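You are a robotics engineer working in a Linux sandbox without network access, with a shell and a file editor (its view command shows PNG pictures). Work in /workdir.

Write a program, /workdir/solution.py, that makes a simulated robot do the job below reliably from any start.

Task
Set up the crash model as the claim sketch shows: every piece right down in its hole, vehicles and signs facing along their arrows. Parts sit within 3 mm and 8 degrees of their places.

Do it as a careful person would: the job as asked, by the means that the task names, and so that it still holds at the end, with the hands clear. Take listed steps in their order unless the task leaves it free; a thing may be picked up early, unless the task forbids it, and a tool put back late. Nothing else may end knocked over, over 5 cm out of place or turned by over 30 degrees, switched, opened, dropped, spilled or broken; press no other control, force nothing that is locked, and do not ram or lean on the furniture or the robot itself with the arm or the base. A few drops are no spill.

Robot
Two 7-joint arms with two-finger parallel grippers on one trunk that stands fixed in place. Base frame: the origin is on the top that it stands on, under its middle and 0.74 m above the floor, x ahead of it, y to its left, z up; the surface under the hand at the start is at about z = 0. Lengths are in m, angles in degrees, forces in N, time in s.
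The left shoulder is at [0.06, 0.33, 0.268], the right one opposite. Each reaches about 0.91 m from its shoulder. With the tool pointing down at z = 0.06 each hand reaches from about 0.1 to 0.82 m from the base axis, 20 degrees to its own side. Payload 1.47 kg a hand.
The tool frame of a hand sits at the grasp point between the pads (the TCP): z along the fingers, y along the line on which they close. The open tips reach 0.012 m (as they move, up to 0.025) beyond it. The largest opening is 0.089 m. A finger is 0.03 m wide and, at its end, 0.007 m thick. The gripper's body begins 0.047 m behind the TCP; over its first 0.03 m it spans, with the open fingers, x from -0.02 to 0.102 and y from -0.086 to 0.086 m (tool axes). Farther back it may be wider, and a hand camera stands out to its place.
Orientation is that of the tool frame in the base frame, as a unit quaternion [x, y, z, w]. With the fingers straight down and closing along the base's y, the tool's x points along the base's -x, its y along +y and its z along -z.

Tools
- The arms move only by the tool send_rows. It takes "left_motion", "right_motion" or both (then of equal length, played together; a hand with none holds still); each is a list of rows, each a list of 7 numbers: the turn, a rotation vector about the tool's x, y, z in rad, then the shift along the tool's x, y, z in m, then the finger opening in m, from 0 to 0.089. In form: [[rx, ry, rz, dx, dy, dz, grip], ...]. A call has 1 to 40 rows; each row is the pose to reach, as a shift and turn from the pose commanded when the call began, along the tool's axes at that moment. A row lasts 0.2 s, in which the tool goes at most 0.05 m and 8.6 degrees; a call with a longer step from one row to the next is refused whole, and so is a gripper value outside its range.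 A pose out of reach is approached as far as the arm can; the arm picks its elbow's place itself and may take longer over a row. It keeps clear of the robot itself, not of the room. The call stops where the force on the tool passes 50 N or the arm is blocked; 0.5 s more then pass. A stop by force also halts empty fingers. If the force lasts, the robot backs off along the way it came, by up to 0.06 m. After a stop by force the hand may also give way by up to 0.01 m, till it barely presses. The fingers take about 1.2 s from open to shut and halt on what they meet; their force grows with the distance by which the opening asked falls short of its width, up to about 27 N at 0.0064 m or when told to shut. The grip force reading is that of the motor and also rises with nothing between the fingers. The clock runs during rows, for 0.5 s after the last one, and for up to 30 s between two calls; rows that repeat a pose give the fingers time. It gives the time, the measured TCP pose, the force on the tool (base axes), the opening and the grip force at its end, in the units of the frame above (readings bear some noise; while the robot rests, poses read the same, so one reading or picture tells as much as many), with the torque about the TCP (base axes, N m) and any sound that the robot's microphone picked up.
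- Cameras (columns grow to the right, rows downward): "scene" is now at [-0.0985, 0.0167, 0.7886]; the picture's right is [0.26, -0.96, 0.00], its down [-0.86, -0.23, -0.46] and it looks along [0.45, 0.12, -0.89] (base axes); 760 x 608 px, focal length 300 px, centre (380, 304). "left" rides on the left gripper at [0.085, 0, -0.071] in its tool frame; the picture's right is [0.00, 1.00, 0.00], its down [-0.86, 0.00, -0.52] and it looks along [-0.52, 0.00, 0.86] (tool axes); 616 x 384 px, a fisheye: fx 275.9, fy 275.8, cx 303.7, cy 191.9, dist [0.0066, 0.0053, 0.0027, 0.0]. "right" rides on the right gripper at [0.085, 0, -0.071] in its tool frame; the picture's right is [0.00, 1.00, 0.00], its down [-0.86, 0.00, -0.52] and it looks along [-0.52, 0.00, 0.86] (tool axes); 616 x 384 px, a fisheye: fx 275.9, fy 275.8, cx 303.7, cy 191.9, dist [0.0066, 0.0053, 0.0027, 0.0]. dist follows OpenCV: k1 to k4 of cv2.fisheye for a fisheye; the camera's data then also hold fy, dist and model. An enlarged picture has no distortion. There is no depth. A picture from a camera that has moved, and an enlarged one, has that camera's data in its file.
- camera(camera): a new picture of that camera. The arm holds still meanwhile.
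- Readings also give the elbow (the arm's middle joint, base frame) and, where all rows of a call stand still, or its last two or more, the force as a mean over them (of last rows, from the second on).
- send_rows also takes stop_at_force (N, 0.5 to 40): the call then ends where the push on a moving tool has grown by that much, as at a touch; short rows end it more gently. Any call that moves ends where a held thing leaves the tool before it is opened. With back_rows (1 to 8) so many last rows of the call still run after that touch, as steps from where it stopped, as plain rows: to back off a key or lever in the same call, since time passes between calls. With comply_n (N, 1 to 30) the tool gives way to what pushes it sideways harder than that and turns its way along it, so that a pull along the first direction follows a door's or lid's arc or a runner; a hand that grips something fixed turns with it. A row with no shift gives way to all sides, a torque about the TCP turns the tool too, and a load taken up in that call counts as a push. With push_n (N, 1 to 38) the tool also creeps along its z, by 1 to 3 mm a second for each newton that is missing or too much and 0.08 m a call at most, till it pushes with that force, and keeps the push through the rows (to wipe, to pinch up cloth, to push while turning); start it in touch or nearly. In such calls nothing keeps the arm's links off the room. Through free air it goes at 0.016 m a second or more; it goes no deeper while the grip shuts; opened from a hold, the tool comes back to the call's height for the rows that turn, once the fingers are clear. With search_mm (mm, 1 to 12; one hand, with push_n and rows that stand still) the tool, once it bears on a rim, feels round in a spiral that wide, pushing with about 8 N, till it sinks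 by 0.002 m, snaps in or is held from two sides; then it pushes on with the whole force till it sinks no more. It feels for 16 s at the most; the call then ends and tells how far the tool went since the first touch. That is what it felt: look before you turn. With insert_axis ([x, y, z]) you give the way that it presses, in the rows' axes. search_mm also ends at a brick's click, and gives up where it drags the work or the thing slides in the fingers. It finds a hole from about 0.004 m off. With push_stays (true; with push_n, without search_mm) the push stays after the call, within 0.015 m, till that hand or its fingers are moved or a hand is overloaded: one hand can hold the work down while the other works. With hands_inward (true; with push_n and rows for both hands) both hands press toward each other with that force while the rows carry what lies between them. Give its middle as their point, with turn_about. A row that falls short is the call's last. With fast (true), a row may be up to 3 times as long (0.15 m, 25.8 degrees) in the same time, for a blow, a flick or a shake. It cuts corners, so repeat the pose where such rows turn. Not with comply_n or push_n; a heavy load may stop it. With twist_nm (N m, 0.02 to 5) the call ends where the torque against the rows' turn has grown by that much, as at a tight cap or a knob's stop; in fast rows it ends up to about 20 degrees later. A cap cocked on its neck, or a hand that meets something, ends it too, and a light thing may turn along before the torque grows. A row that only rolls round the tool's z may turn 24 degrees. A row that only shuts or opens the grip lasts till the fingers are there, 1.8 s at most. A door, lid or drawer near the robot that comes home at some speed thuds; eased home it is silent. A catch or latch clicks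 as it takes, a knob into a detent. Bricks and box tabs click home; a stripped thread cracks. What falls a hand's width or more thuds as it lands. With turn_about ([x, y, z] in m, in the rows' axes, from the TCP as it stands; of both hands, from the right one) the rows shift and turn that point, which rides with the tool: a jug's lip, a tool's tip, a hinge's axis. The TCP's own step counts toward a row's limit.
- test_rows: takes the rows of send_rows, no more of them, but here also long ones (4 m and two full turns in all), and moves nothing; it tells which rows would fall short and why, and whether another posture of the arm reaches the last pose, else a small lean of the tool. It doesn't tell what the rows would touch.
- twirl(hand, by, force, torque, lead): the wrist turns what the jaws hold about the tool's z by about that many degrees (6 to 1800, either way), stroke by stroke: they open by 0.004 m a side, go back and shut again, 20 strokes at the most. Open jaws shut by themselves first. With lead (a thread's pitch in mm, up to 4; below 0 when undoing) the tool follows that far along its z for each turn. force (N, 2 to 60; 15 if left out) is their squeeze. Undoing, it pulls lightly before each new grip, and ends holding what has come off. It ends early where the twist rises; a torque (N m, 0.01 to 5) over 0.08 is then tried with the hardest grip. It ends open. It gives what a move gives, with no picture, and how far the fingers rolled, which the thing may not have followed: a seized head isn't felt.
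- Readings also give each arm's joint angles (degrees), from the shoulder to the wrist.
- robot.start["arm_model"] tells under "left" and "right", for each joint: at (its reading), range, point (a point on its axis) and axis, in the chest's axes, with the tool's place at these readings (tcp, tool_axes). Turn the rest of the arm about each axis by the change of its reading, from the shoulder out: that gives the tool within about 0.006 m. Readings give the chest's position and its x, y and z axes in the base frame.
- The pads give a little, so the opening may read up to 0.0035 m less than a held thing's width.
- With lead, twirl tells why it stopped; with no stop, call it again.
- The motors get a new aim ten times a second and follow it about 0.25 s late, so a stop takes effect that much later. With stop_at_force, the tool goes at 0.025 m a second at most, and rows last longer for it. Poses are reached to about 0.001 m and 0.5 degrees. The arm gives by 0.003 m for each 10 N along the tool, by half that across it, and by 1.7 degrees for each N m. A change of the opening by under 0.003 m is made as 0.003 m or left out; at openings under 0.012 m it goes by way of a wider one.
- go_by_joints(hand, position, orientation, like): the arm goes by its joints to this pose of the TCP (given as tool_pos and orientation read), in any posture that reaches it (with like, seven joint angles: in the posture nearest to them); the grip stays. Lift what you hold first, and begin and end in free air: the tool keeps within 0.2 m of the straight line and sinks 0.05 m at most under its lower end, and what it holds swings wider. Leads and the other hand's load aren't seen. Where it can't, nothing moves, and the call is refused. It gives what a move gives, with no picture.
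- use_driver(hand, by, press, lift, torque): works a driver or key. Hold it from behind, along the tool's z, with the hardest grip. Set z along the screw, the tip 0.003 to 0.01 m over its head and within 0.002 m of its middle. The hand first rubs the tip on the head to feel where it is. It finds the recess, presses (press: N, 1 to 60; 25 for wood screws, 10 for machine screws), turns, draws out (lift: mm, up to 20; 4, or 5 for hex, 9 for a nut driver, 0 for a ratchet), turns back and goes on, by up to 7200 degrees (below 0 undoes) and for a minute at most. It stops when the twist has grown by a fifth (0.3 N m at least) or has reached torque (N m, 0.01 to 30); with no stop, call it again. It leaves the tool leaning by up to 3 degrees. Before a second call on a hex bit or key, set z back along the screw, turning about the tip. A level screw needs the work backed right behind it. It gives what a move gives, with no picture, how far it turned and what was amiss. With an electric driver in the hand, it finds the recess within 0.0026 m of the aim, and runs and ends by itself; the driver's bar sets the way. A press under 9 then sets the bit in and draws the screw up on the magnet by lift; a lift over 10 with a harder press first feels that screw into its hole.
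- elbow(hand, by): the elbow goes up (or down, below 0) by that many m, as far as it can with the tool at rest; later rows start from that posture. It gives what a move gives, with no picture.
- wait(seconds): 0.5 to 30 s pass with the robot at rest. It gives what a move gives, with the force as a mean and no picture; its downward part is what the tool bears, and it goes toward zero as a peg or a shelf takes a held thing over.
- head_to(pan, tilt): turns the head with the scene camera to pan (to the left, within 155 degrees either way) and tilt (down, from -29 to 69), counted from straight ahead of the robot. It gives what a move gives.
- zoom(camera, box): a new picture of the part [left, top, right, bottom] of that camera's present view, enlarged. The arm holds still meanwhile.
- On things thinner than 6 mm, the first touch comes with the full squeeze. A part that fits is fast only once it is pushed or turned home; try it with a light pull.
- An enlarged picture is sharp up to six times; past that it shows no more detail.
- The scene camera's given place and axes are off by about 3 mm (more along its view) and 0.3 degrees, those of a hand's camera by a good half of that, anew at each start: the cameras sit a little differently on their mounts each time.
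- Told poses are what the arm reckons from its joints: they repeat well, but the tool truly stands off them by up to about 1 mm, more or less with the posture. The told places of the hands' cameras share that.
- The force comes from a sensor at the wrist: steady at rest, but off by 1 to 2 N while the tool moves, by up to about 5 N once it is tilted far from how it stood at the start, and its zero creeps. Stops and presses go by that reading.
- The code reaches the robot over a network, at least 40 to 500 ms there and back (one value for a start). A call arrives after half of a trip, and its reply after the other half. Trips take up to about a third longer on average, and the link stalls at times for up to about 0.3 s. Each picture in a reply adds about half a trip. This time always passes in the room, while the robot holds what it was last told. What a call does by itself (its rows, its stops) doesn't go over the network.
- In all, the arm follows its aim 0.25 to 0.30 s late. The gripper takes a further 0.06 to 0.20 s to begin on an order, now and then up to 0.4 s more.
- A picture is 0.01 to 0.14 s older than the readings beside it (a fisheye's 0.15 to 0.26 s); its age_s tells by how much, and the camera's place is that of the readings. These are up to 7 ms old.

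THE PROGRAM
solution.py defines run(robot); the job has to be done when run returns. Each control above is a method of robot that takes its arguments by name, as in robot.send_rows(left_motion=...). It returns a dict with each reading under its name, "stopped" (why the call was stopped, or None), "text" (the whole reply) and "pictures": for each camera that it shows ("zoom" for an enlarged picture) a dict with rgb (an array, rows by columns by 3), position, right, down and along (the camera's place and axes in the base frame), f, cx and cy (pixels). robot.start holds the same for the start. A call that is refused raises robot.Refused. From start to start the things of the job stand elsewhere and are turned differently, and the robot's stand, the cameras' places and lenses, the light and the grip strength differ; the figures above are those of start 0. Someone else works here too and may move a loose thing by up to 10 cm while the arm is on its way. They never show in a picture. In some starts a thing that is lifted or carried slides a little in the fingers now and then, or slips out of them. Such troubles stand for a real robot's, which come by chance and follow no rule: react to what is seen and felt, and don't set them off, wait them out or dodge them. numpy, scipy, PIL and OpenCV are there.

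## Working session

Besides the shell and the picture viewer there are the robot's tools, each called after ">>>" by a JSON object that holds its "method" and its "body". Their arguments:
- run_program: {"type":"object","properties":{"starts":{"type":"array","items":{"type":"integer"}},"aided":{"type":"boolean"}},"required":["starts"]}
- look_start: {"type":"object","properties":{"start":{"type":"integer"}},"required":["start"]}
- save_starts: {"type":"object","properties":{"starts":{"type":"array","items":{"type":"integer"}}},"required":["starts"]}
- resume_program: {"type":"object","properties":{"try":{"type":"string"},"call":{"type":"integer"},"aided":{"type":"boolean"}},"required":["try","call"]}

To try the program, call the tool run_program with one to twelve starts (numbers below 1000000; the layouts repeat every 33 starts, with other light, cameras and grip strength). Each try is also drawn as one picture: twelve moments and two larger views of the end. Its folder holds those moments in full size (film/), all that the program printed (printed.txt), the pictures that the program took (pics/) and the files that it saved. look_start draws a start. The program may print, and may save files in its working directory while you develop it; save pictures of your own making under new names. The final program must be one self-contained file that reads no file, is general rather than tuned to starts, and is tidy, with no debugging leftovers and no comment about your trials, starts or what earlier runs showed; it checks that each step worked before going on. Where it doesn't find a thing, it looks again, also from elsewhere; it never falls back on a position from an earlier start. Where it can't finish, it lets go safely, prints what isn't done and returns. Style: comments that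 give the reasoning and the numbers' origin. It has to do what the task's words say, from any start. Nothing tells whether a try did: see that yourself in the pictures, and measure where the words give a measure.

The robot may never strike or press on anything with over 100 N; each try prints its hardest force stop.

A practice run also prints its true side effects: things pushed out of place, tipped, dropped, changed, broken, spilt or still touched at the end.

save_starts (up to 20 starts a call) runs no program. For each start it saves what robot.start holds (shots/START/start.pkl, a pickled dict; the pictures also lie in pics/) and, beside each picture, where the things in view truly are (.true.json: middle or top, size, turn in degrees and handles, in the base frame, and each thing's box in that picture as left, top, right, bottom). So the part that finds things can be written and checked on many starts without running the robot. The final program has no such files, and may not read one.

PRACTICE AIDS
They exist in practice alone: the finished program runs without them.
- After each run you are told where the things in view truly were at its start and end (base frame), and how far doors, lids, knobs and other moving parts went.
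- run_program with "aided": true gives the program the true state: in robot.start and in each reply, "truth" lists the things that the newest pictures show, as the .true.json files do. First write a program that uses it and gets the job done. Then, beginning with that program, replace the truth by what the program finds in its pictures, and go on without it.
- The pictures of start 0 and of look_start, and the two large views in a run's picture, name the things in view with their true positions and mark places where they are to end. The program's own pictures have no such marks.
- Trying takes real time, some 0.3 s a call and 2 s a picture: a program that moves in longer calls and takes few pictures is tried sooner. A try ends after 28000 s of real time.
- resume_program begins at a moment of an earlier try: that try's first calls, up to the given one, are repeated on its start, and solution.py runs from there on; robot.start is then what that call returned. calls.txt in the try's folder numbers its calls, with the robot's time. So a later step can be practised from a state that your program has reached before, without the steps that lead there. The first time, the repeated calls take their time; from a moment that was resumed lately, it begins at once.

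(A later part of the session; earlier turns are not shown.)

```bash
cd /workdir && cat src/j_job.py
```

```text
# ---------------------------------------------------------------- doing the job

TROUBLES = Setback, ValueError      # numpy raises the latter where a picture leaves nothing to fit or to choose from
MOST_TRIES = 12     # moves and failures, for each piece
MOST_FAILURES = 40  # in the whole job
PUSH = 8            # N: enough to slide a peg down its chamfer, too little to move a piece in the fingers
GIVE = 0.4 * MM     # how far the arm and its motors yield to each N
# Where to try a peg that misses its hole: along the camera's sight, which is least sure, and across.
# The chamfer finds the hole from 1.5 mm off.
TRIALS = np.array([(0, 0), (2, 0), (-2, 0), (4, 0), (-4, 0), (0, 2), (0, -2)]) * MM


class Job:
    def __init__(self, robot):
        self.world = World()
        self.rig = Rig(robot, self.world)
        self.survey, self.planner = Survey(self.rig), Planner(self.rig)

    def work(self):
        self.survey.take_stock()
        for _ in range(4):
            while sum(piece.failures for piece in self.world.pieces) < MOST_FAILURES and self.move_next():
                pass
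            log("REVIEW t=%.0f" % self.rig.state["time_s"])  #dbg
            with suppress(*TROUBLES):
                self.survey.review()
            if all(piece.place for piece in self.world.pieces):
                return
            for arm in self.rig.arms.values():        # from the parking pose, and with more room, they may be reached
                arm.ruled_out, arm.stuck = [], False

    def options(self):
        """Pieces, each with a way to plan its move, in the order of preference.

        The leaflet's steps are taken in order. Where a step's pieces are hemmed in, their neighbours are
        set aside or they are hauled out; only if that doesn't help does a later step come first.
        """
        waiting = [piece for piece in self.world.pieces
                   if piece.T is not None and not piece.place and piece.moves + piece.failures < MOST_TRIES]
        for step in STEPS:
            due = [piece for piece in waiting if piece.kind in step]
            yield from ((piece, self.planner.home) for piece in due)
            if due:
                spots = np.array([piece.centre for piece in due]
                                 + [place.T[:3, 3] for piece in due for place in self.world.free_places(piece.kind)])
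                distances = {piece: norm(piece.centre - spots).min() for piece in waiting if piece not in due}
                yield from ((piece, partial(self.planner.away, spots=spots)) for piece in sorted(distances, key=distances.get)
                            if distances[piece] < ELBOW_ROOM and piece.moves + piece.failures < 2)
                yield from ((piece, self.planner.haul) for piece in due if self.planner.is_hemmed_in(piece))
        yield from ((piece, partial(self.planner.home, anyhow=True)) for piece in waiting)

    def move_next(self):
        """Makes the first move that can be planned; tells whether there was one."""
        for piece, choose in self.options():
            try:
                plan = choose(piece)
                if plan is None:
                    log("no plan for", piece.kind)  #dbg
                    continue
                log("MOVE", describe(plan), "t=%.0f" % self.rig.state["time_s"])  #dbg
                plan = self.approach(plan, choose)
                if plan:
                    self.pick(plan)
                    self.put(plan.arm, choose)
            except TROUBLES as setback:
                log("SETBACK", repr(setback), "" if isinstance(setback, Setback) else __import__("traceback").format_exc())  #dbg
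                piece.failures += 1
                self.free_hands()
                with suppress(*TROUBLES):
                    self.survey.complete()
            return True
        return False

    def free_hands(self):
        """Lays down what a hand still holds: on a free spot if it can, else straight below."""
        for arm in self.rig.arms.values():
            if arm.load:
                with suppress(*TROUBLES):
                    self.put(arm, self.planner.down)
            if arm.load:
                piece = arm.load
                arm.line(shifted(arm.aim, -Z * piece.centre[2]), step=0.01, stop_at_force=3)
                self.let_go(arm)
                piece.lose()

    def approach(self, plan, choose):
        """Looks at the piece from just before the grip, till the plan holds for what is seen there.

        Gives that plan, or None if the piece turns out to be in its place.
        """
        piece = plan.piece
        for attempt in range(8):
            arm, tool = plan.arm, piece.T @ plan.grip
            arm.other.park()
            try:
                arm.travel(backed(tool, STANDOFF), plan.width + 2 * TO_TAKE, then=[tool, shifted(tool, Z * 0.045)])
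            except NoWay:
                log("  no way")  #dbg
                if attempt > 1:        # it may be the arm's present place that is at fault
                    arm.park()
                arm = None
            else:
                view = self.survey.close_up(arm, piece)
                self.survey.refit_slabs(view)
                if not self.survey.examine(piece, view):
                    self.survey.give_up_on(piece)
                    raise Setback(f"the {piece.kind} is not where it was")
                compare(self.rig, piece)  #dbg
                if piece.place:
                    return None
                if not piece.measured and piece.failures < 2:
                    raise Setback(f"the {piece.kind} has to be seen from another side")
                if attempt > 1 and are_near(tool, piece.T @ plan.grip, 0.12):        # each look may favour the other plan
                    return plan
            plan = choose(piece)
            if plan is None:
                break
            log("  replan", describe(plan))  #dbg
            if plan.arm is arm and are_near(arm.aim, backed(piece.T @ plan.grip, STANDOFF)):
                return plan
        raise Setback(f"there is no grip on the {piece.kind}")

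    def pick(self, plan):
        arm, piece = plan.arm, plan.piece
        tool, opening = piece.T @ plan.grip, plan.width + 2 * TO_TAKE
        seated = self.world.ground().seated(piece.T)
        arm.line(backed(tool, STANDOFF - 0.015), opening)
        arrived = arm.line(tool, stop_at_force=6) or norm((arm.tool - tool)[:3, 3]) < 2.5 * MM
        if arrived:
            arm.fingers(0)
        log("  gripped", arrived, "gap %.1f of %.1f" % (arm.gap / MM, plan.width / MM), "off", (arm.tool - tool)[:3, 3] / MM)  #dbg
        if not arrived or arm.gap < 2 * MM or (abs(arm.gap - plan.width) > 3.5 * MM and not plan.rough):
            arm.fingers(opening)
            arm.line(backed(tool, STANDOFF), step=0.02)
            raise Setback(f"the {piece.kind} didn't come between the pads")
        piece.moves, piece.measured = piece.moves + 1, piece.measured and not plan.rough
        # The pads centre the piece between them; along them it stays where it was.
        arm.hold(piece, shifted(inverse(plan.grip), (inverse(arm.tool) @ tool)[:3, 3] * (1, 0, 1)))
        if not arm.line(shifted(arm.aim, Z * 0.015), stop_at_force=12):
            self.ease_out(arm)
        arm.line(shifted(arm.aim, Z * 0.03), step=0.02)
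        arm.check_load()
        view = self.survey.close_up(arm, piece, 0.015)
        # It rested on known ground a moment ago, so its height in the fingers is what is known best.
        yaws = np.arange(0, 90, 15) * DEG if is_round(piece.kind) and not seated else [0]
        self.measure_load(arm, view, (1.2 * MM, 0.4 * MM, 0.5 * MM), yaws)

    def ease_out(self, arm):
        """Draws a peg straight up out of a hole, giving way sideways so that the slab isn't dragged."""
        arm.check_load()
        arm.line(shifted(arm.aim, Z * 0.014), step=0.003, comply_n=1)
        arm.aim = arm.tool

    def measure_load(self, arm, view, spread=(0.6 * MM, 0.4 * MM, 2 * MM), yaws=()):
        """Measures how the piece sits in the fingers; tells whether it has slid much.

        `spread` is the doubt along the pads, across them and in height: by default, that of sliding down.
        `yaws` are turns about its axis to try for a round piece, which only its peg gives away.
        """
        piece, before = arm.load, arm.tool @ arm.held
        self.rig.expect(view, piece)
        across = arm.tool[:3, 1]
        along = unit(np.cross(across, Z))
        axes, reaches = np.column_stack([along, across, np.cross(along, across)]), view.reaches(piece.centre, 2, 1.2, 0.6, 0.4)

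        def fit(T, spread, pitch):
            prior = stiffness(spread, (DEG, pitch, DEG), axes)
            if is_round(piece.kind):        # it can roll between the pads, and tip over the line where they touch
                prior[3:, 3:] = stiffness(1, (pitch, pitch, (8 if len(yaws) else 1) * DEG), T[:3, :3])[3:, 3:]
            return fit_edges(piece.shape, T, view, prior, reaches)

        starts = [before @ pose(turn(Z * yaw)) for yaw in (yaws if len(yaws) else [0])]
        fits = [fit(T, spread, 2 * DEG) for T in starts]
        T, share = max(fits, key=lambda fitted: fitted[1])
        if len(yaws) > 1:  #dbg
            log("    yaws", ["%.0f:%.2f" % (turn_of((inverse(before) @ f[0])[:3, :3])[2] / DEG % 90, f[1]) for f in fits])  #dbg
        for poor, sweep in ((0.68, 30), (0.55, 90)):        # the poorer the fit, the farther it may have swung between the pads
            if share < poor:
                pitches = np.arange(-sweep, sweep + 1, 6) * DEG
                slides = grid(np.arange(-12, 13, 2) * MM, (0,), np.arange(-20, 9, 2) * MM, (0,), pitches, (0,))
                poses = nudged(T, slides @ np.kron(np.eye(2), axes.T), carry(arm.tool, Z * 8 * MM))
                scores = view.colour_score(piece.shape, poses, round(view.reaches(piece.centre, 0.7)[0]))
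                scores -= 0.1 * scores.max() * (norm(slides[:, :3] / (0.01, 1, 0.02)) + np.abs(slides[:, 4]) / (sweep * DEG))
                fits = [fit(poses[k], (2 * MM, 0.5 * MM, 3 * MM), 5 * DEG) for k in np.argsort(-scores)[:40:5]]
                best = max(fits, key=lambda fitted: fitted[1])
                log("    searched %d: %.2f -> %.2f" % (sweep, share, best[1]))  #dbg
                if best[1] > max(share + 0.1, poor + 0.07):
                    T, share = best
        arm.hold_is_known = share > 0.45
        log("  in hand: share %.2f moved" % share, (T - before)[:3, 3] @ axes / MM, turn_of(T[:3, :3] @ before[:3, :3].T) @ axes / DEG)  #dbg
        arm.hold(piece, inverse(arm.tool) @ T)
        compare(self.rig, piece)  #dbg
        return norm((T - before)[:3, 3]) > 3 * MM or norm((T - before)[:3, 2]) > 5 * DEG

    def put(self, arm, choose):
        """Carries the held piece to the place that `choose` plans for it, leaves it there and checks that."""
        piece = arm.load
        place = self.carry_over(arm, choose)
        if place.slab:
            self.insert(arm, place)
        else:
            arm.line(shifted(place.T, Z * 0.045) @ inverse(arm.held), step=0.02)
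            arm.line(shifted(place.T, Z * 0.008) @ inverse(arm.held), stop_at_force=5)
            arm.line(shifted(place.T, Z * -0.003) @ inverse(arm.held), step=0.002, stop_at_force=3)
        arm.check_load()
        self.let_go(arm)
        view = self.rig.look(arm.hand, piece.centre, 750)
        self.survey.refit_slabs(view)
        if not (place.slab and self.survey.accept(piece, place, view)) and not self.survey.examine(piece, view):
            self.survey.give_up_on(piece)
            raise Setback(f"the {piece.kind} didn't stay")
        compare(self.rig, piece)  #dbg

    def carry_over(self, arm, choose):
        """Carries the held piece over a place, till the plan holds for what is seen there; gives that place."""
        piece, checked = arm.load, False
        for _ in range(8):
            plan = choose(piece)
            if plan is None:
                break
            log("  put", describe(plan))  #dbg
            place, tool = plan.place, plan.place.T @ plan.grip
            arm.other.park()
            try:
                arm.travel(shifted(tool, Z * HOVER), then=[tool, backed(tool, STANDOFF)])
            except NoWay:
                log("  no way")  #dbg
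                continue
            view = self.rig.look(arm.hand, (piece.centre + place.T[:3, 3]) / 2, 450)
            slid = self.measure_load(arm, view)
            if place.slab and not arm.hold_is_known and piece.failures < 3:
                raise Setback(f"it doesn't show how the {piece.kind} is held")
            if place.slab and not self.survey.refit(place.slab, view, 8 * MM) and not checked:
                self.survey.check_furnishings()        # it has been moved, or glare hides its print
                checked = True
            elif not slid:
                return place
        raise Setback(f"there is no place for the {piece.kind}")

    def insert(self, arm, place):
        """Pushes the peg into its hole, giving way sideways. How deep it goes tells whether it is in."""
        piece, sense = arm.load, 1

        def over(height, offset=0 * Z):
            return shifted(place.T, offset + Z * (PEG_LENGTH + height)) @ inverse(arm.held)

        arm.line(over(0.05), step=0.03)
        for trial, (along, across) in enumerate(TRIALS):
            if not arm.line(over(12 * MM), stop_at_force=6):
                break
            arm.check_load()
            view = self.rig.look(arm.hand, piece.T[:3, 3], 650)
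            if self.measure_load(arm, view) and not Search(self.rig, piece).best([place]):
                break        # it has slid so that the gripper would meet something
            if not self.survey.refit(place.slab, view, 3 * MM) and trial > 2:        # from so low, glare may hide its print
                break
            sight = unit((piece.T[:3, 3] - view.origin) * (1, 1, 0))
            arm.line(over(3 * MM, sense * along * sight + across * np.cross(Z, sight)), stop_at_force=5)
            left = self.push(arm, place, PUSH, rock=trial > 0 and is_round(piece.kind))
            if 3.5 * MM < left < 8.3 * MM:        # the chamfer is in, but the peg binds
                left = self.push(arm, place, 1.25 * PUSH, rock=True)
            if left < -3 * MM:        # deeper than it can go: it has slid in the fingers, in the hole or beside it
                if self.survey.sits_in(piece, place, self.rig.look(arm.hand, place.T[:3, 3], 650)):
                    return
                arm.hold(piece, inverse(arm.tool) @ shifted(piece.T, Z * (PEG_LENGTH - left)))
            elif left < 6 * MM:        # so far in, it can't fall out, and it drops home once it is let go
                return
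            if trial == 0:        # a peg that lands late is nearer to the camera than it seemed, so it fell short
                sense = 1 if left < PEG_LENGTH else -1
            self.ease_out(arm)
        arm.line(shifted(arm.aim, Z * 0.04), step=0.02)
        raise Setback(f"the {piece.kind} won't go in")

    def push(self, arm, place, force, rock):
        """Pushes straight down, perhaps rocking about the peg, then eases off; gives the depth still to go."""
        piece = arm.load
        twists = np.array([0] * 6 + [2, 4, 6, 8, 4, 0, -2, -4, -6, -8, -4, 0, 0] if rock else [0] * 10) * DEG
        before = piece.T  #dbg
        poses = nudged(arm.aim, twists[:, None] * [0, 0, 0, 0, 0, 1 if is_round(piece.kind) else 0.4], piece.T[:3, 3])
        arm.send(poses, push_n=force, comply_n=1, insert_axis=(-arm.aim[2, :3]).tolist())
        left, pressed = (piece.T - place.T)[2, 3], arm.tool
        log("  pushed: left %.1f" % (left / MM), "drift", (piece.T - before)[:3, 3] / MM, turn_of(piece.T[:3, :3] @ before[:3, :3].T) / DEG, "force", self.rig.state[arm.hand + "_contact_force"])  #dbg
        arm.aim = shifted(pressed, -Z * force * GIVE)
        arm.line(pressed)
        log("    eased", (arm.tool - pressed)[:3, 3] / MM, self.rig.state[arm.hand + "_contact_force"])  #dbg
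        arm.check_load()
        return left

    def let_go(self, arm):
        arm.load = None
        arm.fingers(arm.gap + 2 * TO_LET_GO)
        arm.line(backed(arm.aim, STANDOFF), step=0.02)
```

```bash
cd /workdir && cat src/a_geom.py src/b_shapes.py
```

```text
"""Sets up the crash model as the claim sketch shows it.

Every thing of the job is known by its shape, as a union of coloured convex solids. A thing is
found by its colours and then measured by its edges. The sketch is read for the hole and the
heading of each piece. Each piece is then looked at closely, taken with a grip that also suits
its hole, measured in the fingers together with the board, eased in, and checked.

Lengths are in m and angles in rad, except in the shapes, which are in mm.
"""
import re  #dbg
from contextlib import suppress
from functools import cached_property, lru_cache, partial
from itertools import chain, islice, product, tee

import cv2
import numpy as np
from scipy.interpolate import RegularGridInterpolator
from scipy.ndimage import gaussian_filter, median_filter
from scipy.optimize import linear_sum_assignment
from scipy.spatial import ConvexHull
from scipy.spatial.transform import Rotation

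cv2.setNumThreads(1)

MM = 0.001
DEG = np.pi / 180
X, Y, Z = np.eye(3)


# ---------------------------------------------------------------- poses

def turn(vector):
    """Rotation matrix of a rotation vector (or of many)."""
    return Rotation.from_rotvec(vector).as_matrix()


def turn_of(matrix):
    """Rotation vector of a rotation matrix (or of many)."""
    return Rotation.from_matrix(matrix).as_rotvec()


def pose(rotation=np.eye(3), position=(0, 0, 0)):
    """4 x 4 pose; stacks of rotations or positions give a stack of poses."""
    rotation, position = np.asarray(rotation, float), np.asarray(position, float)
    T = np.zeros(np.broadcast_shapes(rotation.shape[:-2], position.shape[:-1]) + (4, 4))
    T[..., :3, :3], T[..., :3, 3], T[..., 3, 3] = rotation, position, 1
    return T


def inverse(T):
    back = np.swapaxes(T[..., :3, :3], -1, -2)
    return pose(back, -(back @ T[..., :3, 3:])[..., 0])


def carry(T, points):
    """Points given in the frame T, in the frame that T is given in."""
    points = np.asarray(points, float)
    shift = T[..., :3, 3] if points.ndim == 1 else T[..., None, :3, 3]
    return points @ np.swapaxes(T[..., :3, :3], -1, -2) + shift


def shifted(T, shift):
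    return pose(T[..., :3, :3], T[..., :3, 3] + shift)


def nudged(T, step, centre):
    """T turned by step[3:] about the point `centre`, then shifted by step[:3]."""
    R = turn(step[..., 3:])
    return pose(R @ T[:3, :3], R @ (T[:3, 3] - centre) + centre + step[..., :3])


def norm(v):
    return np.linalg.norm(v, axis=-1)


def unit(v):
    v = np.asarray(v, float)
    return v / np.maximum(norm(v), 1e-12)[..., None]


def angle_between(A, B):
    """Angle of the turn from pose (or rotation) A to B."""
    trace = (A[..., :3, :3] * B[..., :3, :3]).sum((-1, -2))
    return np.arccos(np.clip((trace - 1) / 2, -1, 1))


def yaw_of(T):
    return np.arctan2(T[1, 0], T[0, 0])


def frame_along(z):
    """Some rotation whose z axis is z."""
    x = unit(np.cross(X if abs(z[0]) < 0.9 else Y, z))
    return np.column_stack([x, np.cross(z, x), z])


def sphere(count):
    """Evenly spread directions (a Fibonacci spiral)."""
    k = np.arange(count) + 0.5
    z, around = 1 - 2 * k / count, k * np.pi * (3 - 5 ** 0.5)
    return np.column_stack([np.sqrt(1 - z * z) * np.cos(around), np.sqrt(1 - z * z) * np.sin(around), z])


def grid(*axes):
    return np.stack(np.meshgrid(*axes, indexing="ij"), -1).reshape(-1, len(axes))


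# ---------------------------------------------------------------- shapes

DIRECTIONS = sphere(200)


class Solid:
    """The convex hull of some points (mm), in one colour."""

    def __init__(self, colour, points):
        self.colour = COLOUR_INDEX[colour]
        self.hull = ConvexHull(np.asarray(points, float) * MM)
        self.corners = self.hull.points[self.hull.vertices]
        _, distinct = np.unique(np.round(self.hull.equations, 5) + 0.0, axis=0, return_index=True)
        self.planes = self.hull.equations[distinct].astype(np.float32)

    def enter(self, origin, rays):
        """How far along each ray the solid is entered; inf where it is missed."""
        normals = self.planes[:, :3]
        outside = normals @ np.atleast_2d(origin).astype(np.float32).T + self.planes[:, 3:]
        closing = -normals @ np.atleast_2d(rays).astype(np.float32).T
        closing[np.abs(closing) < 1e-9] = -1e-9
        t = outside / closing
        near = np.where(closing > 0, t, 0).max(0)
        far = np.where(closing < 0, t, np.inf).min(0)
        return np.where(near < far, near, np.inf)

    def edge_points(self, pitch):
        """Rows of: point on an edge, the edge's direction, the normals of its two faces."""
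        hull, rows = self.hull, []
        normals = hull.equations[:, :3]
        for face, k in product(range(len(normals)), range(3)):
            other = hull.neighbors[face, k]
            if other > face and normals[face] @ normals[other] < 0.99999:
                a, b = hull.points[np.delete(hull.simplices[face], k)]
                count = int(norm(b - a) / pitch + 0.6)
                rest = [*unit(b - a), *normals[face], *normals[other]]
                rows += [[*(a + (b - a) * (i + 0.5) / count), *rest] for i in range(count)]
        return np.array(rows).reshape(-1, 12)


class Shape:
    """A rigid thing: a list of (colour, points), and the spacing (mm) at which edges are read."""

    def __init__(self, parts, pitch=1.0):
        self.solids = [Solid(*part) for part in parts]
        self.pitch = pitch * MM
        self.colours = np.array([solid.colour for solid in self.solids] + [UNKNOWN])
        corners = np.vstack([solid.corners for solid in self.solids])
        self.corners = corners[ConvexHull(corners).vertices]
        self.centre = (corners.min(0) + corners.max(0)) / 2
        self.radius = norm(self.corners - self.centre).max()
        self.aspects = {}

    def cast(self, origin, rays):
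        """Distance to the first solid along each ray, and its index (-1: none)."""
        t = np.array([solid.enter(origin, rays) for solid in self.solids])
        nearest = t.min(0)
        return nearest, np.where(np.isfinite(nearest), t.argmin(0), -1)

    @cached_property
    def edges(self):
        rows = [solid.edge_points(self.pitch) for solid in self.solids]
        return np.vstack(rows), np.repeat(np.arange(len(rows)), [len(r) for r in rows])

    def aspect(self, index, count=120):
        """What shows from DIRECTIONS[index]: evenly spread points, their colours, the whole area."""
        if index not in self.aspects:
            frame = frame_along(DIRECTIONS[index])
            flat = self.corners @ frame
            low, high = flat.min(0), flat.max(0)
            k = np.arange(5 * count)[:, None]
            spread = (0.5 + k * [0.7548777, 0.5698403]) % 1        # the R2 low-discrepancy sequence
            start = np.column_stack([low[:2] + spread * (high - low)[:2], np.full(len(k), high[2] + MM)]) @ frame.T
            t, which = self.cast(start, -DIRECTIONS[index])
            hits = np.flatnonzero(which >= 0)
            area = np.prod((high - low)[:2]) * len(hits) / len(k)
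            hits = np.resize(hits, count)
            self.aspects[index] = start[hits] - t[hits, None] * DIRECTIONS[index], self.colours[which[hits]], area
        return self.aspects[index]


def box(xs, ys, zs):
    return grid(xs, ys, zs)


def prism(outline, ys):
    """An outline in x and z, drawn out along y."""
    return np.array([(x, y, z) for x, z in outline for y in ys], float)


def lathe(*rings, sides=20):
    """A round part about z from (radius, height) pairs."""
    around = (np.arange(sides) + 0.5) * 2 * np.pi / sides
    return np.array([(r * np.cos(a), r * np.sin(a), z) for r, z in rings for a in around])


def bevelled(points, by):
    low, high = points.min(0), points.max(0)
    core = (low + high) / 2 + (points - (low + high) / 2) * (1 - 2 * by / (high - low))
    return np.vstack([core + sign * by * axis for axis in (X, Y, Z) for sign in (1, -1)])


# ---------------------------------------------------------------- the things of the job

# Colours as the cameras show them on a well lit face.
COLOURS = {
    "red": (165, 32, 35), "blue": (32, 62, 140), "white": (200, 200, 197), "yellow": (195, 160, 25),
    "orange": (205, 92, 25), "pink": (200, 45, 125), "green": (45, 112, 52), "brown": (85, 55, 33),
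    "cream": (205, 195, 140), "grey": (128, 130, 135), "peg": (62, 63, 67), "black": (28, 28, 30),
    "wood": (184, 143, 98), "desk": (122, 106, 83), "road": (76, 79, 82), "lawn": (105, 142, 84),
    "paving": (165, 165, 156), "sand": (200, 188, 150), "brick": (150, 70, 54), "pond": (100, 150, 195),
    "paper": (195, 195, 190), "pale road": (135, 137, 142), "pale lawn": (145, 180, 135),
    "pale sand": (195, 183, 158), "pale paving": (180, 181, 180),
}
COLOUR_INDEX = {name: index for index, name in enumerate(COLOURS)}
UNKNOWN = len(COLOURS)

# All sizes are measured from close pictures. A piece's origin is where its peg's axis meets the
# board when it is right down; z is up. Vehicles point along x and signs face along x.
PEG_LENGTH = 9 * MM


def peg(top=0.0):
    return "peg", np.vstack([box((-4, 4), (-4, 4), (-7.6, top)), box((-2.8, 2.8), (-2.8, 2.8), (-9,))])


def vehicle(colour, length, waist, cabin, roof, pillars, extra=()):
    """`cabin`: x of its rear and front at the waist, then at the roof. `pillars`: x between side windows."""
    end = length / 2
    rear, front, roof_rear, roof_front = cabin
    body = [(-end, 3), (end, 3), (end, waist - 3.2), (end - 7.1, waist), (-end, waist)]
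    house = [(rear, waist), (front, waist), (roof_front, roof), (roof_rear, roof)]
    parts = [peg(3), (colour, bevelled(prism(body, (-13, 13)), 0.9)),
             (colour, bevelled(prism(house, (-12.05, 12.05)), 0.9)), *extra]
    sill, lintel = waist + 2.15, roof - 2.25

    def wall(z):
        return np.interp(z, (waist, roof), (rear, roof_rear)), np.interp(z, (waist, roof), (front, roof_front))

    for which, out in ((0, -0.2), (1, 0.2)):        # rear window and windscreen
        glass = [(wall(z)[which] + k * out, z) for z in (waist + 1.3, lintel) for k in (1, -1)]
        parts.append(("black", prism(glass, (-10, 10))))
    low, high = ([wall(z)[0] + 2, *pillars, wall(z)[1] - 1.9] for z in (sill, lintel))
    for k in range(len(pillars) + 1):
        pane = [(low[k] + 0.95, sill), (low[k + 1] - 0.95, sill), (high[k + 1] - 0.95, lintel), (high[k] + 0.95, lintel)]
        parts.append(("black", prism(pane, (-12.2, 12.2))))
    for x, side in product((-0.31 * length, 0.31 * length), (1, -1)):
        for shade, radius, ys in (("black", 5.46, (9.75, 13.8)), ("grey", 3, (13.5, 14.1))):
            disc = lathe((radius, side * ys[0]), (radius, side * ys[1]), sides=14)
            parts.append((shade, disc[:, [0, 2, 1]] + (x, 0, 5.45)))
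    for side in (1, -1):
        parts.append(("cream", box((end - 1, end + 0.4), (side * 5.6, side * 10.7), (waist - 7.3, waist - 4.5))))
    return Shape(parts)


def post(colour, height, *parts):
    return Shape([peg(), (colour, lathe((6.9, 0), (6.9, 8.1), (2.3, 10.4))), (colour, lathe((2.3, 10.3), (2.3, height))),
                  *parts])


def sign(outline, *faces):
    """A plate with this outline (y, z about its middle, 52 mm up); `faces`: (colour, share) on its front."""
    def plate(share, xs):
        return prism(np.array(outline) * share, xs)[:, [1, 0, 2]] + (0, 0, 52.1)
    print_ = [(colour, plate(share, (2.4, 2.65 + 0.05 * k))) for k, (colour, share) in enumerate(faces)]
    return post("grey", 54 + min(z for _, z in outline), ("grey", plate(1, (-2.6, 2.6))), *print_)


def hydrant():
    nozzle = lathe((2.3, -7.4), (2.3, 7.4), sides=12)
    return Shape([peg(), ("red", lathe((7.9, 0), (7.9, 2.1), (5.9, 3))), ("red", lathe((5.9, 2.5), (5.9, 17.9))),
                  ("red", lathe((5.9, 17.7), (6.9, 18.8), (4.4, 23.7), (1, 26))),
                  ("red", nozzle[:, [2, 0, 1]] + (0, 0, 13.9)), ("red", nozzle[:, [0, 2, 1]] + (0, 0, 13.9))], 0.7)


SHAPES = {
    "car": vehicle("red", 68, 13.9, (-24.1, 14.8, -17.6, 6.3), 23, (-5.5,)),
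    "pickup": vehicle("blue", 74, 15.9, (-5.8, 18.8, -4.9, 12.1), 26.9, (),
                      [("black", box((-34.1, -8.1), (-10.5, 10.5), (15, 16.2)))]),
    "van": vehicle("white", 72, 16.9, (-35.9, 25.6, -35.1, 17.4), 30, (-17.7, -0.35)),
    "bus": vehicle("yellow", 87.9, 17.95, (-43.95, 30.9, -43.7, 28.1), 33.95, np.arange(6) * 10.27 - 33.6),
    "marker": post("pink", 39, ("pink", lathe((2.3, 37.5), (6.9, 37.9), (6.9, 50), (3.9, 53)))),
    "hydrant": hydrant(),
    "barrel": Shape([peg(), ("black", lathe((9, 0), (9, 3.05))), ("orange", lathe((7.55, 3.05), (7.5, 22.1), (6.7, 23))),
                     ("white", lathe((7.77, 8.1), (7.77, 11.15))), ("white", lathe((7.77, 15.15), (7.77, 18.2)))], 0.7),
    "stop sign": sign(lathe((14.35, 0), sides=8)[:, :2], ("red", 0.9)),
    "speed sign": sign(grid((-11.1, 11.1), (-13.1, 13.1)), ("black", 0.98), ("white", 0.91)),
    "school sign": sign([(17, 0), (0, 17), (-17, 0), (0, -17)], ("black", 0.98), ("yellow", 0.9)),
    "tree": post("brown", 23, ("green", lathe((6.2, 21.6), (13.4, 26), (15.3, 31), (16.1, 38), (15.3, 45), (12.8, 51),
                                              (8.2, 56), (3.6, 59.3)))),
    "lamp": post("black", 54.2, ("cream", lathe((6.65, 54.2), (6.65, 64.3))),
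                 ("black", lathe((6.8, 64.3), (6.8, 66.1), (1.2, 72)))),
}

# The board's and the sketch's map share axes: x to the right and y up on the sketch. Rows: x, y, turn.
HOLES = [(-110, 105, 0), (-150, 70, 0), (-66, 70, 0), (-22, 88, 0), (22, 88, 0), (110, 105, 0), (72, 70, 0),
         (150, 70, 0), (12, 32, 0), (-110, 22, 0), (125, 22, 0), (-110, -22, 0), (-40, -22, 0), (33, -30, 15),
         (125, -22, 0), (-150, -70, 0), (-66, -70, 0), (-110, -105, 0), (22, -105, 0), (72, -70, 0),
         (150, -70, 0), (125, -105, 0)]
HOLE_POSES = np.array([pose(turn(Z * a * DEG), (x * MM, y * MM, 0)) for x, y, a in HOLES])
BOARD_TOP, HOLDER_TOP = 20 * MM, 18 * MM


def street_map(road, lawn, paving, sand):
    """The crossing as rectangles (colour, xs, ys, layer); a higher layer is printed over a lower."""
    patches = [(road, (-180, 180), (-135, 135), 0)]
    for ground, sx, sy in ((lawn, -1, 1), (paving, 1, 1), (sand, -1, -1), (lawn, 1, -1)):
        patches += [("white", (45.05 * sx, 180 * sx), (45.05 * sy, 135 * sy), 1),
                    (ground, (54.2 * sx, 180 * sx), (54.2 * sy, 135 * sy), 2)]
    patches += [("white", (53.9, 72.25), (y - 3.42, y + 3.42), 1) for y in np.arange(-3, 4) * 12.22]
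    for s in (1, -1):
        patches += [("white", (-43.15 * s, -2.85 * s), (54.25 * s, 57.7 * s), 1),
                    ("yellow", (-0.96, 0.96), (60 * s, 135 * s), 1)]
        patches += [("yellow", (75 * s, 180 * s), ys, 1) for ys in ((0.85, 2.5), (-2.3, -0.68))]
    return patches


def printed(patches):
    return [(colour, box(xs, ys, (-0.01, 0.01 + 0.01 * layer))) for colour, xs, ys, layer in patches]


def board_shape():
    patches = street_map("road", "lawn", "paving", "sand") + [("brick", (130.1, 176.2), (92.15, 130.3), 3)]
    pond = np.vstack([lathe((14, -0.01), (14, 0.04), sides=12) + (x, y, 0) for x in (-161, -144) for y in (-114.8, -105.6)])
    return Shape([("paper", box((-180, 180), (-135, 135), (-20, 0))), *printed(patches), ("pond", pond)], 2.5)


BOARD = board_shape()
# The holes that both holders have.
HOLDER_HOLES = np.array([(3, 95, 0), (-52, 35, 0), (57.5, 35, 0), (5, -25, 0), (57.5, -25, 0), (30, -85, 0)])
HOLDER = Shape([("brown", box((-85, 85), (-120, 120), (-18, 0))), *printed([("wood", (-85, 85), (-120, 120), 0)]),
                *printed([("brown", (x - 4.7, x + 4.7), (y - 4.7, y + 4.7), 1) for x, y, _ in HOLDER_HOLES])], 3)

# The sketch and the leaflet are A3 sheets that lean back. A stand's origin is on the desk under the
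# middle of the sheet's lower edge. The map is printed at 0.9 of the board's size.
SHEET = pose(turn(X * 60 * DEG), Z * 3 * MM)
MAP = SHEET @ pose(position=Y * 130 * MM) @ np.diag([0.9, 0.9, 1, 1])
PAPER = ("paper", carry(SHEET, box((-210, 210), (0, 299), (-2, 0)) * MM) / MM)
MAP_COLOURS = ("pale road", "pale lawn", "pale paving", "pale sand")
MAP_PRINT = [(colour, carry(MAP, points * MM) / MM) for colour, points in printed(street_map(*MAP_COLOURS))]
SKETCH, LEAFLET = Shape([PAPER, *MAP_PRINT], 4), Shape([PAPER], 4)
# Paper alone would match any white thing behind the desk; the desk before it pins it down.
LEAFLET_AND_DESK = Shape([PAPER, ("desk", box((-240, 240), (-45, 40), (-1, 0)))])


def arrow(tail, tip, head, width):
    """Shaft and head of an arrow along x."""
    return [grid((tail, tip - head), (-0.18 * width, 0.18 * width)), [(tip - head, -width / 2), (tip - head, width / 2), (tip, 0)]]


def symbol(kind):
    """How the sketch draws a kind, heading along x: points (mm on the map) and their colours."""
    disc = lathe((8.5, 0))[:, :2]
    colour, outline = {
        "car": ("red", None), "pickup": ("blue", None), "van": ("white", None), "bus": ("yellow", None),
        "marker": ("pink", disc), "hydrant": ("red", disc), "barrel": ("orange", disc), "tree": ("green", disc),
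        "lamp": ("black", disc), "stop sign": ("red", lathe((11.4, 0), sides=8)[:, :2]),
        "speed sign": ("white", grid((-8, 8), (-8, 8))), "school sign": ("yellow", [(11, 0), (0, 11), (-11, 0), (0, -11)]),
    }[kind]
    if outline is None:
        end = SHAPES[kind].corners[:, 0].max() / MM
        ink = "white" if colour in ("red", "blue") else "black"
        layers = [(colour, grid((-end, end), (-13.5, 13.5))), *((ink, part) for part in arrow(-20.3, 25.7, 12.3, 17))]
    else:
        layers = [*(("black", part) for part in arrow(0, 27, 9, 12) if "sign" in kind), (colour, outline)]
    flat = Shape([(shade, prism(part, (0, 1 + k))[:, [0, 2, 1]]) for k, (shade, part) in enumerate(layers)])
    points = grid(np.arange(-45, 46.0), np.arange(-14, 15.0), (0,)) * MM
    which = flat.cast(points + Z, -Z)[1]
    return points[which >= 0], flat.colours[which[which >= 0]]
```

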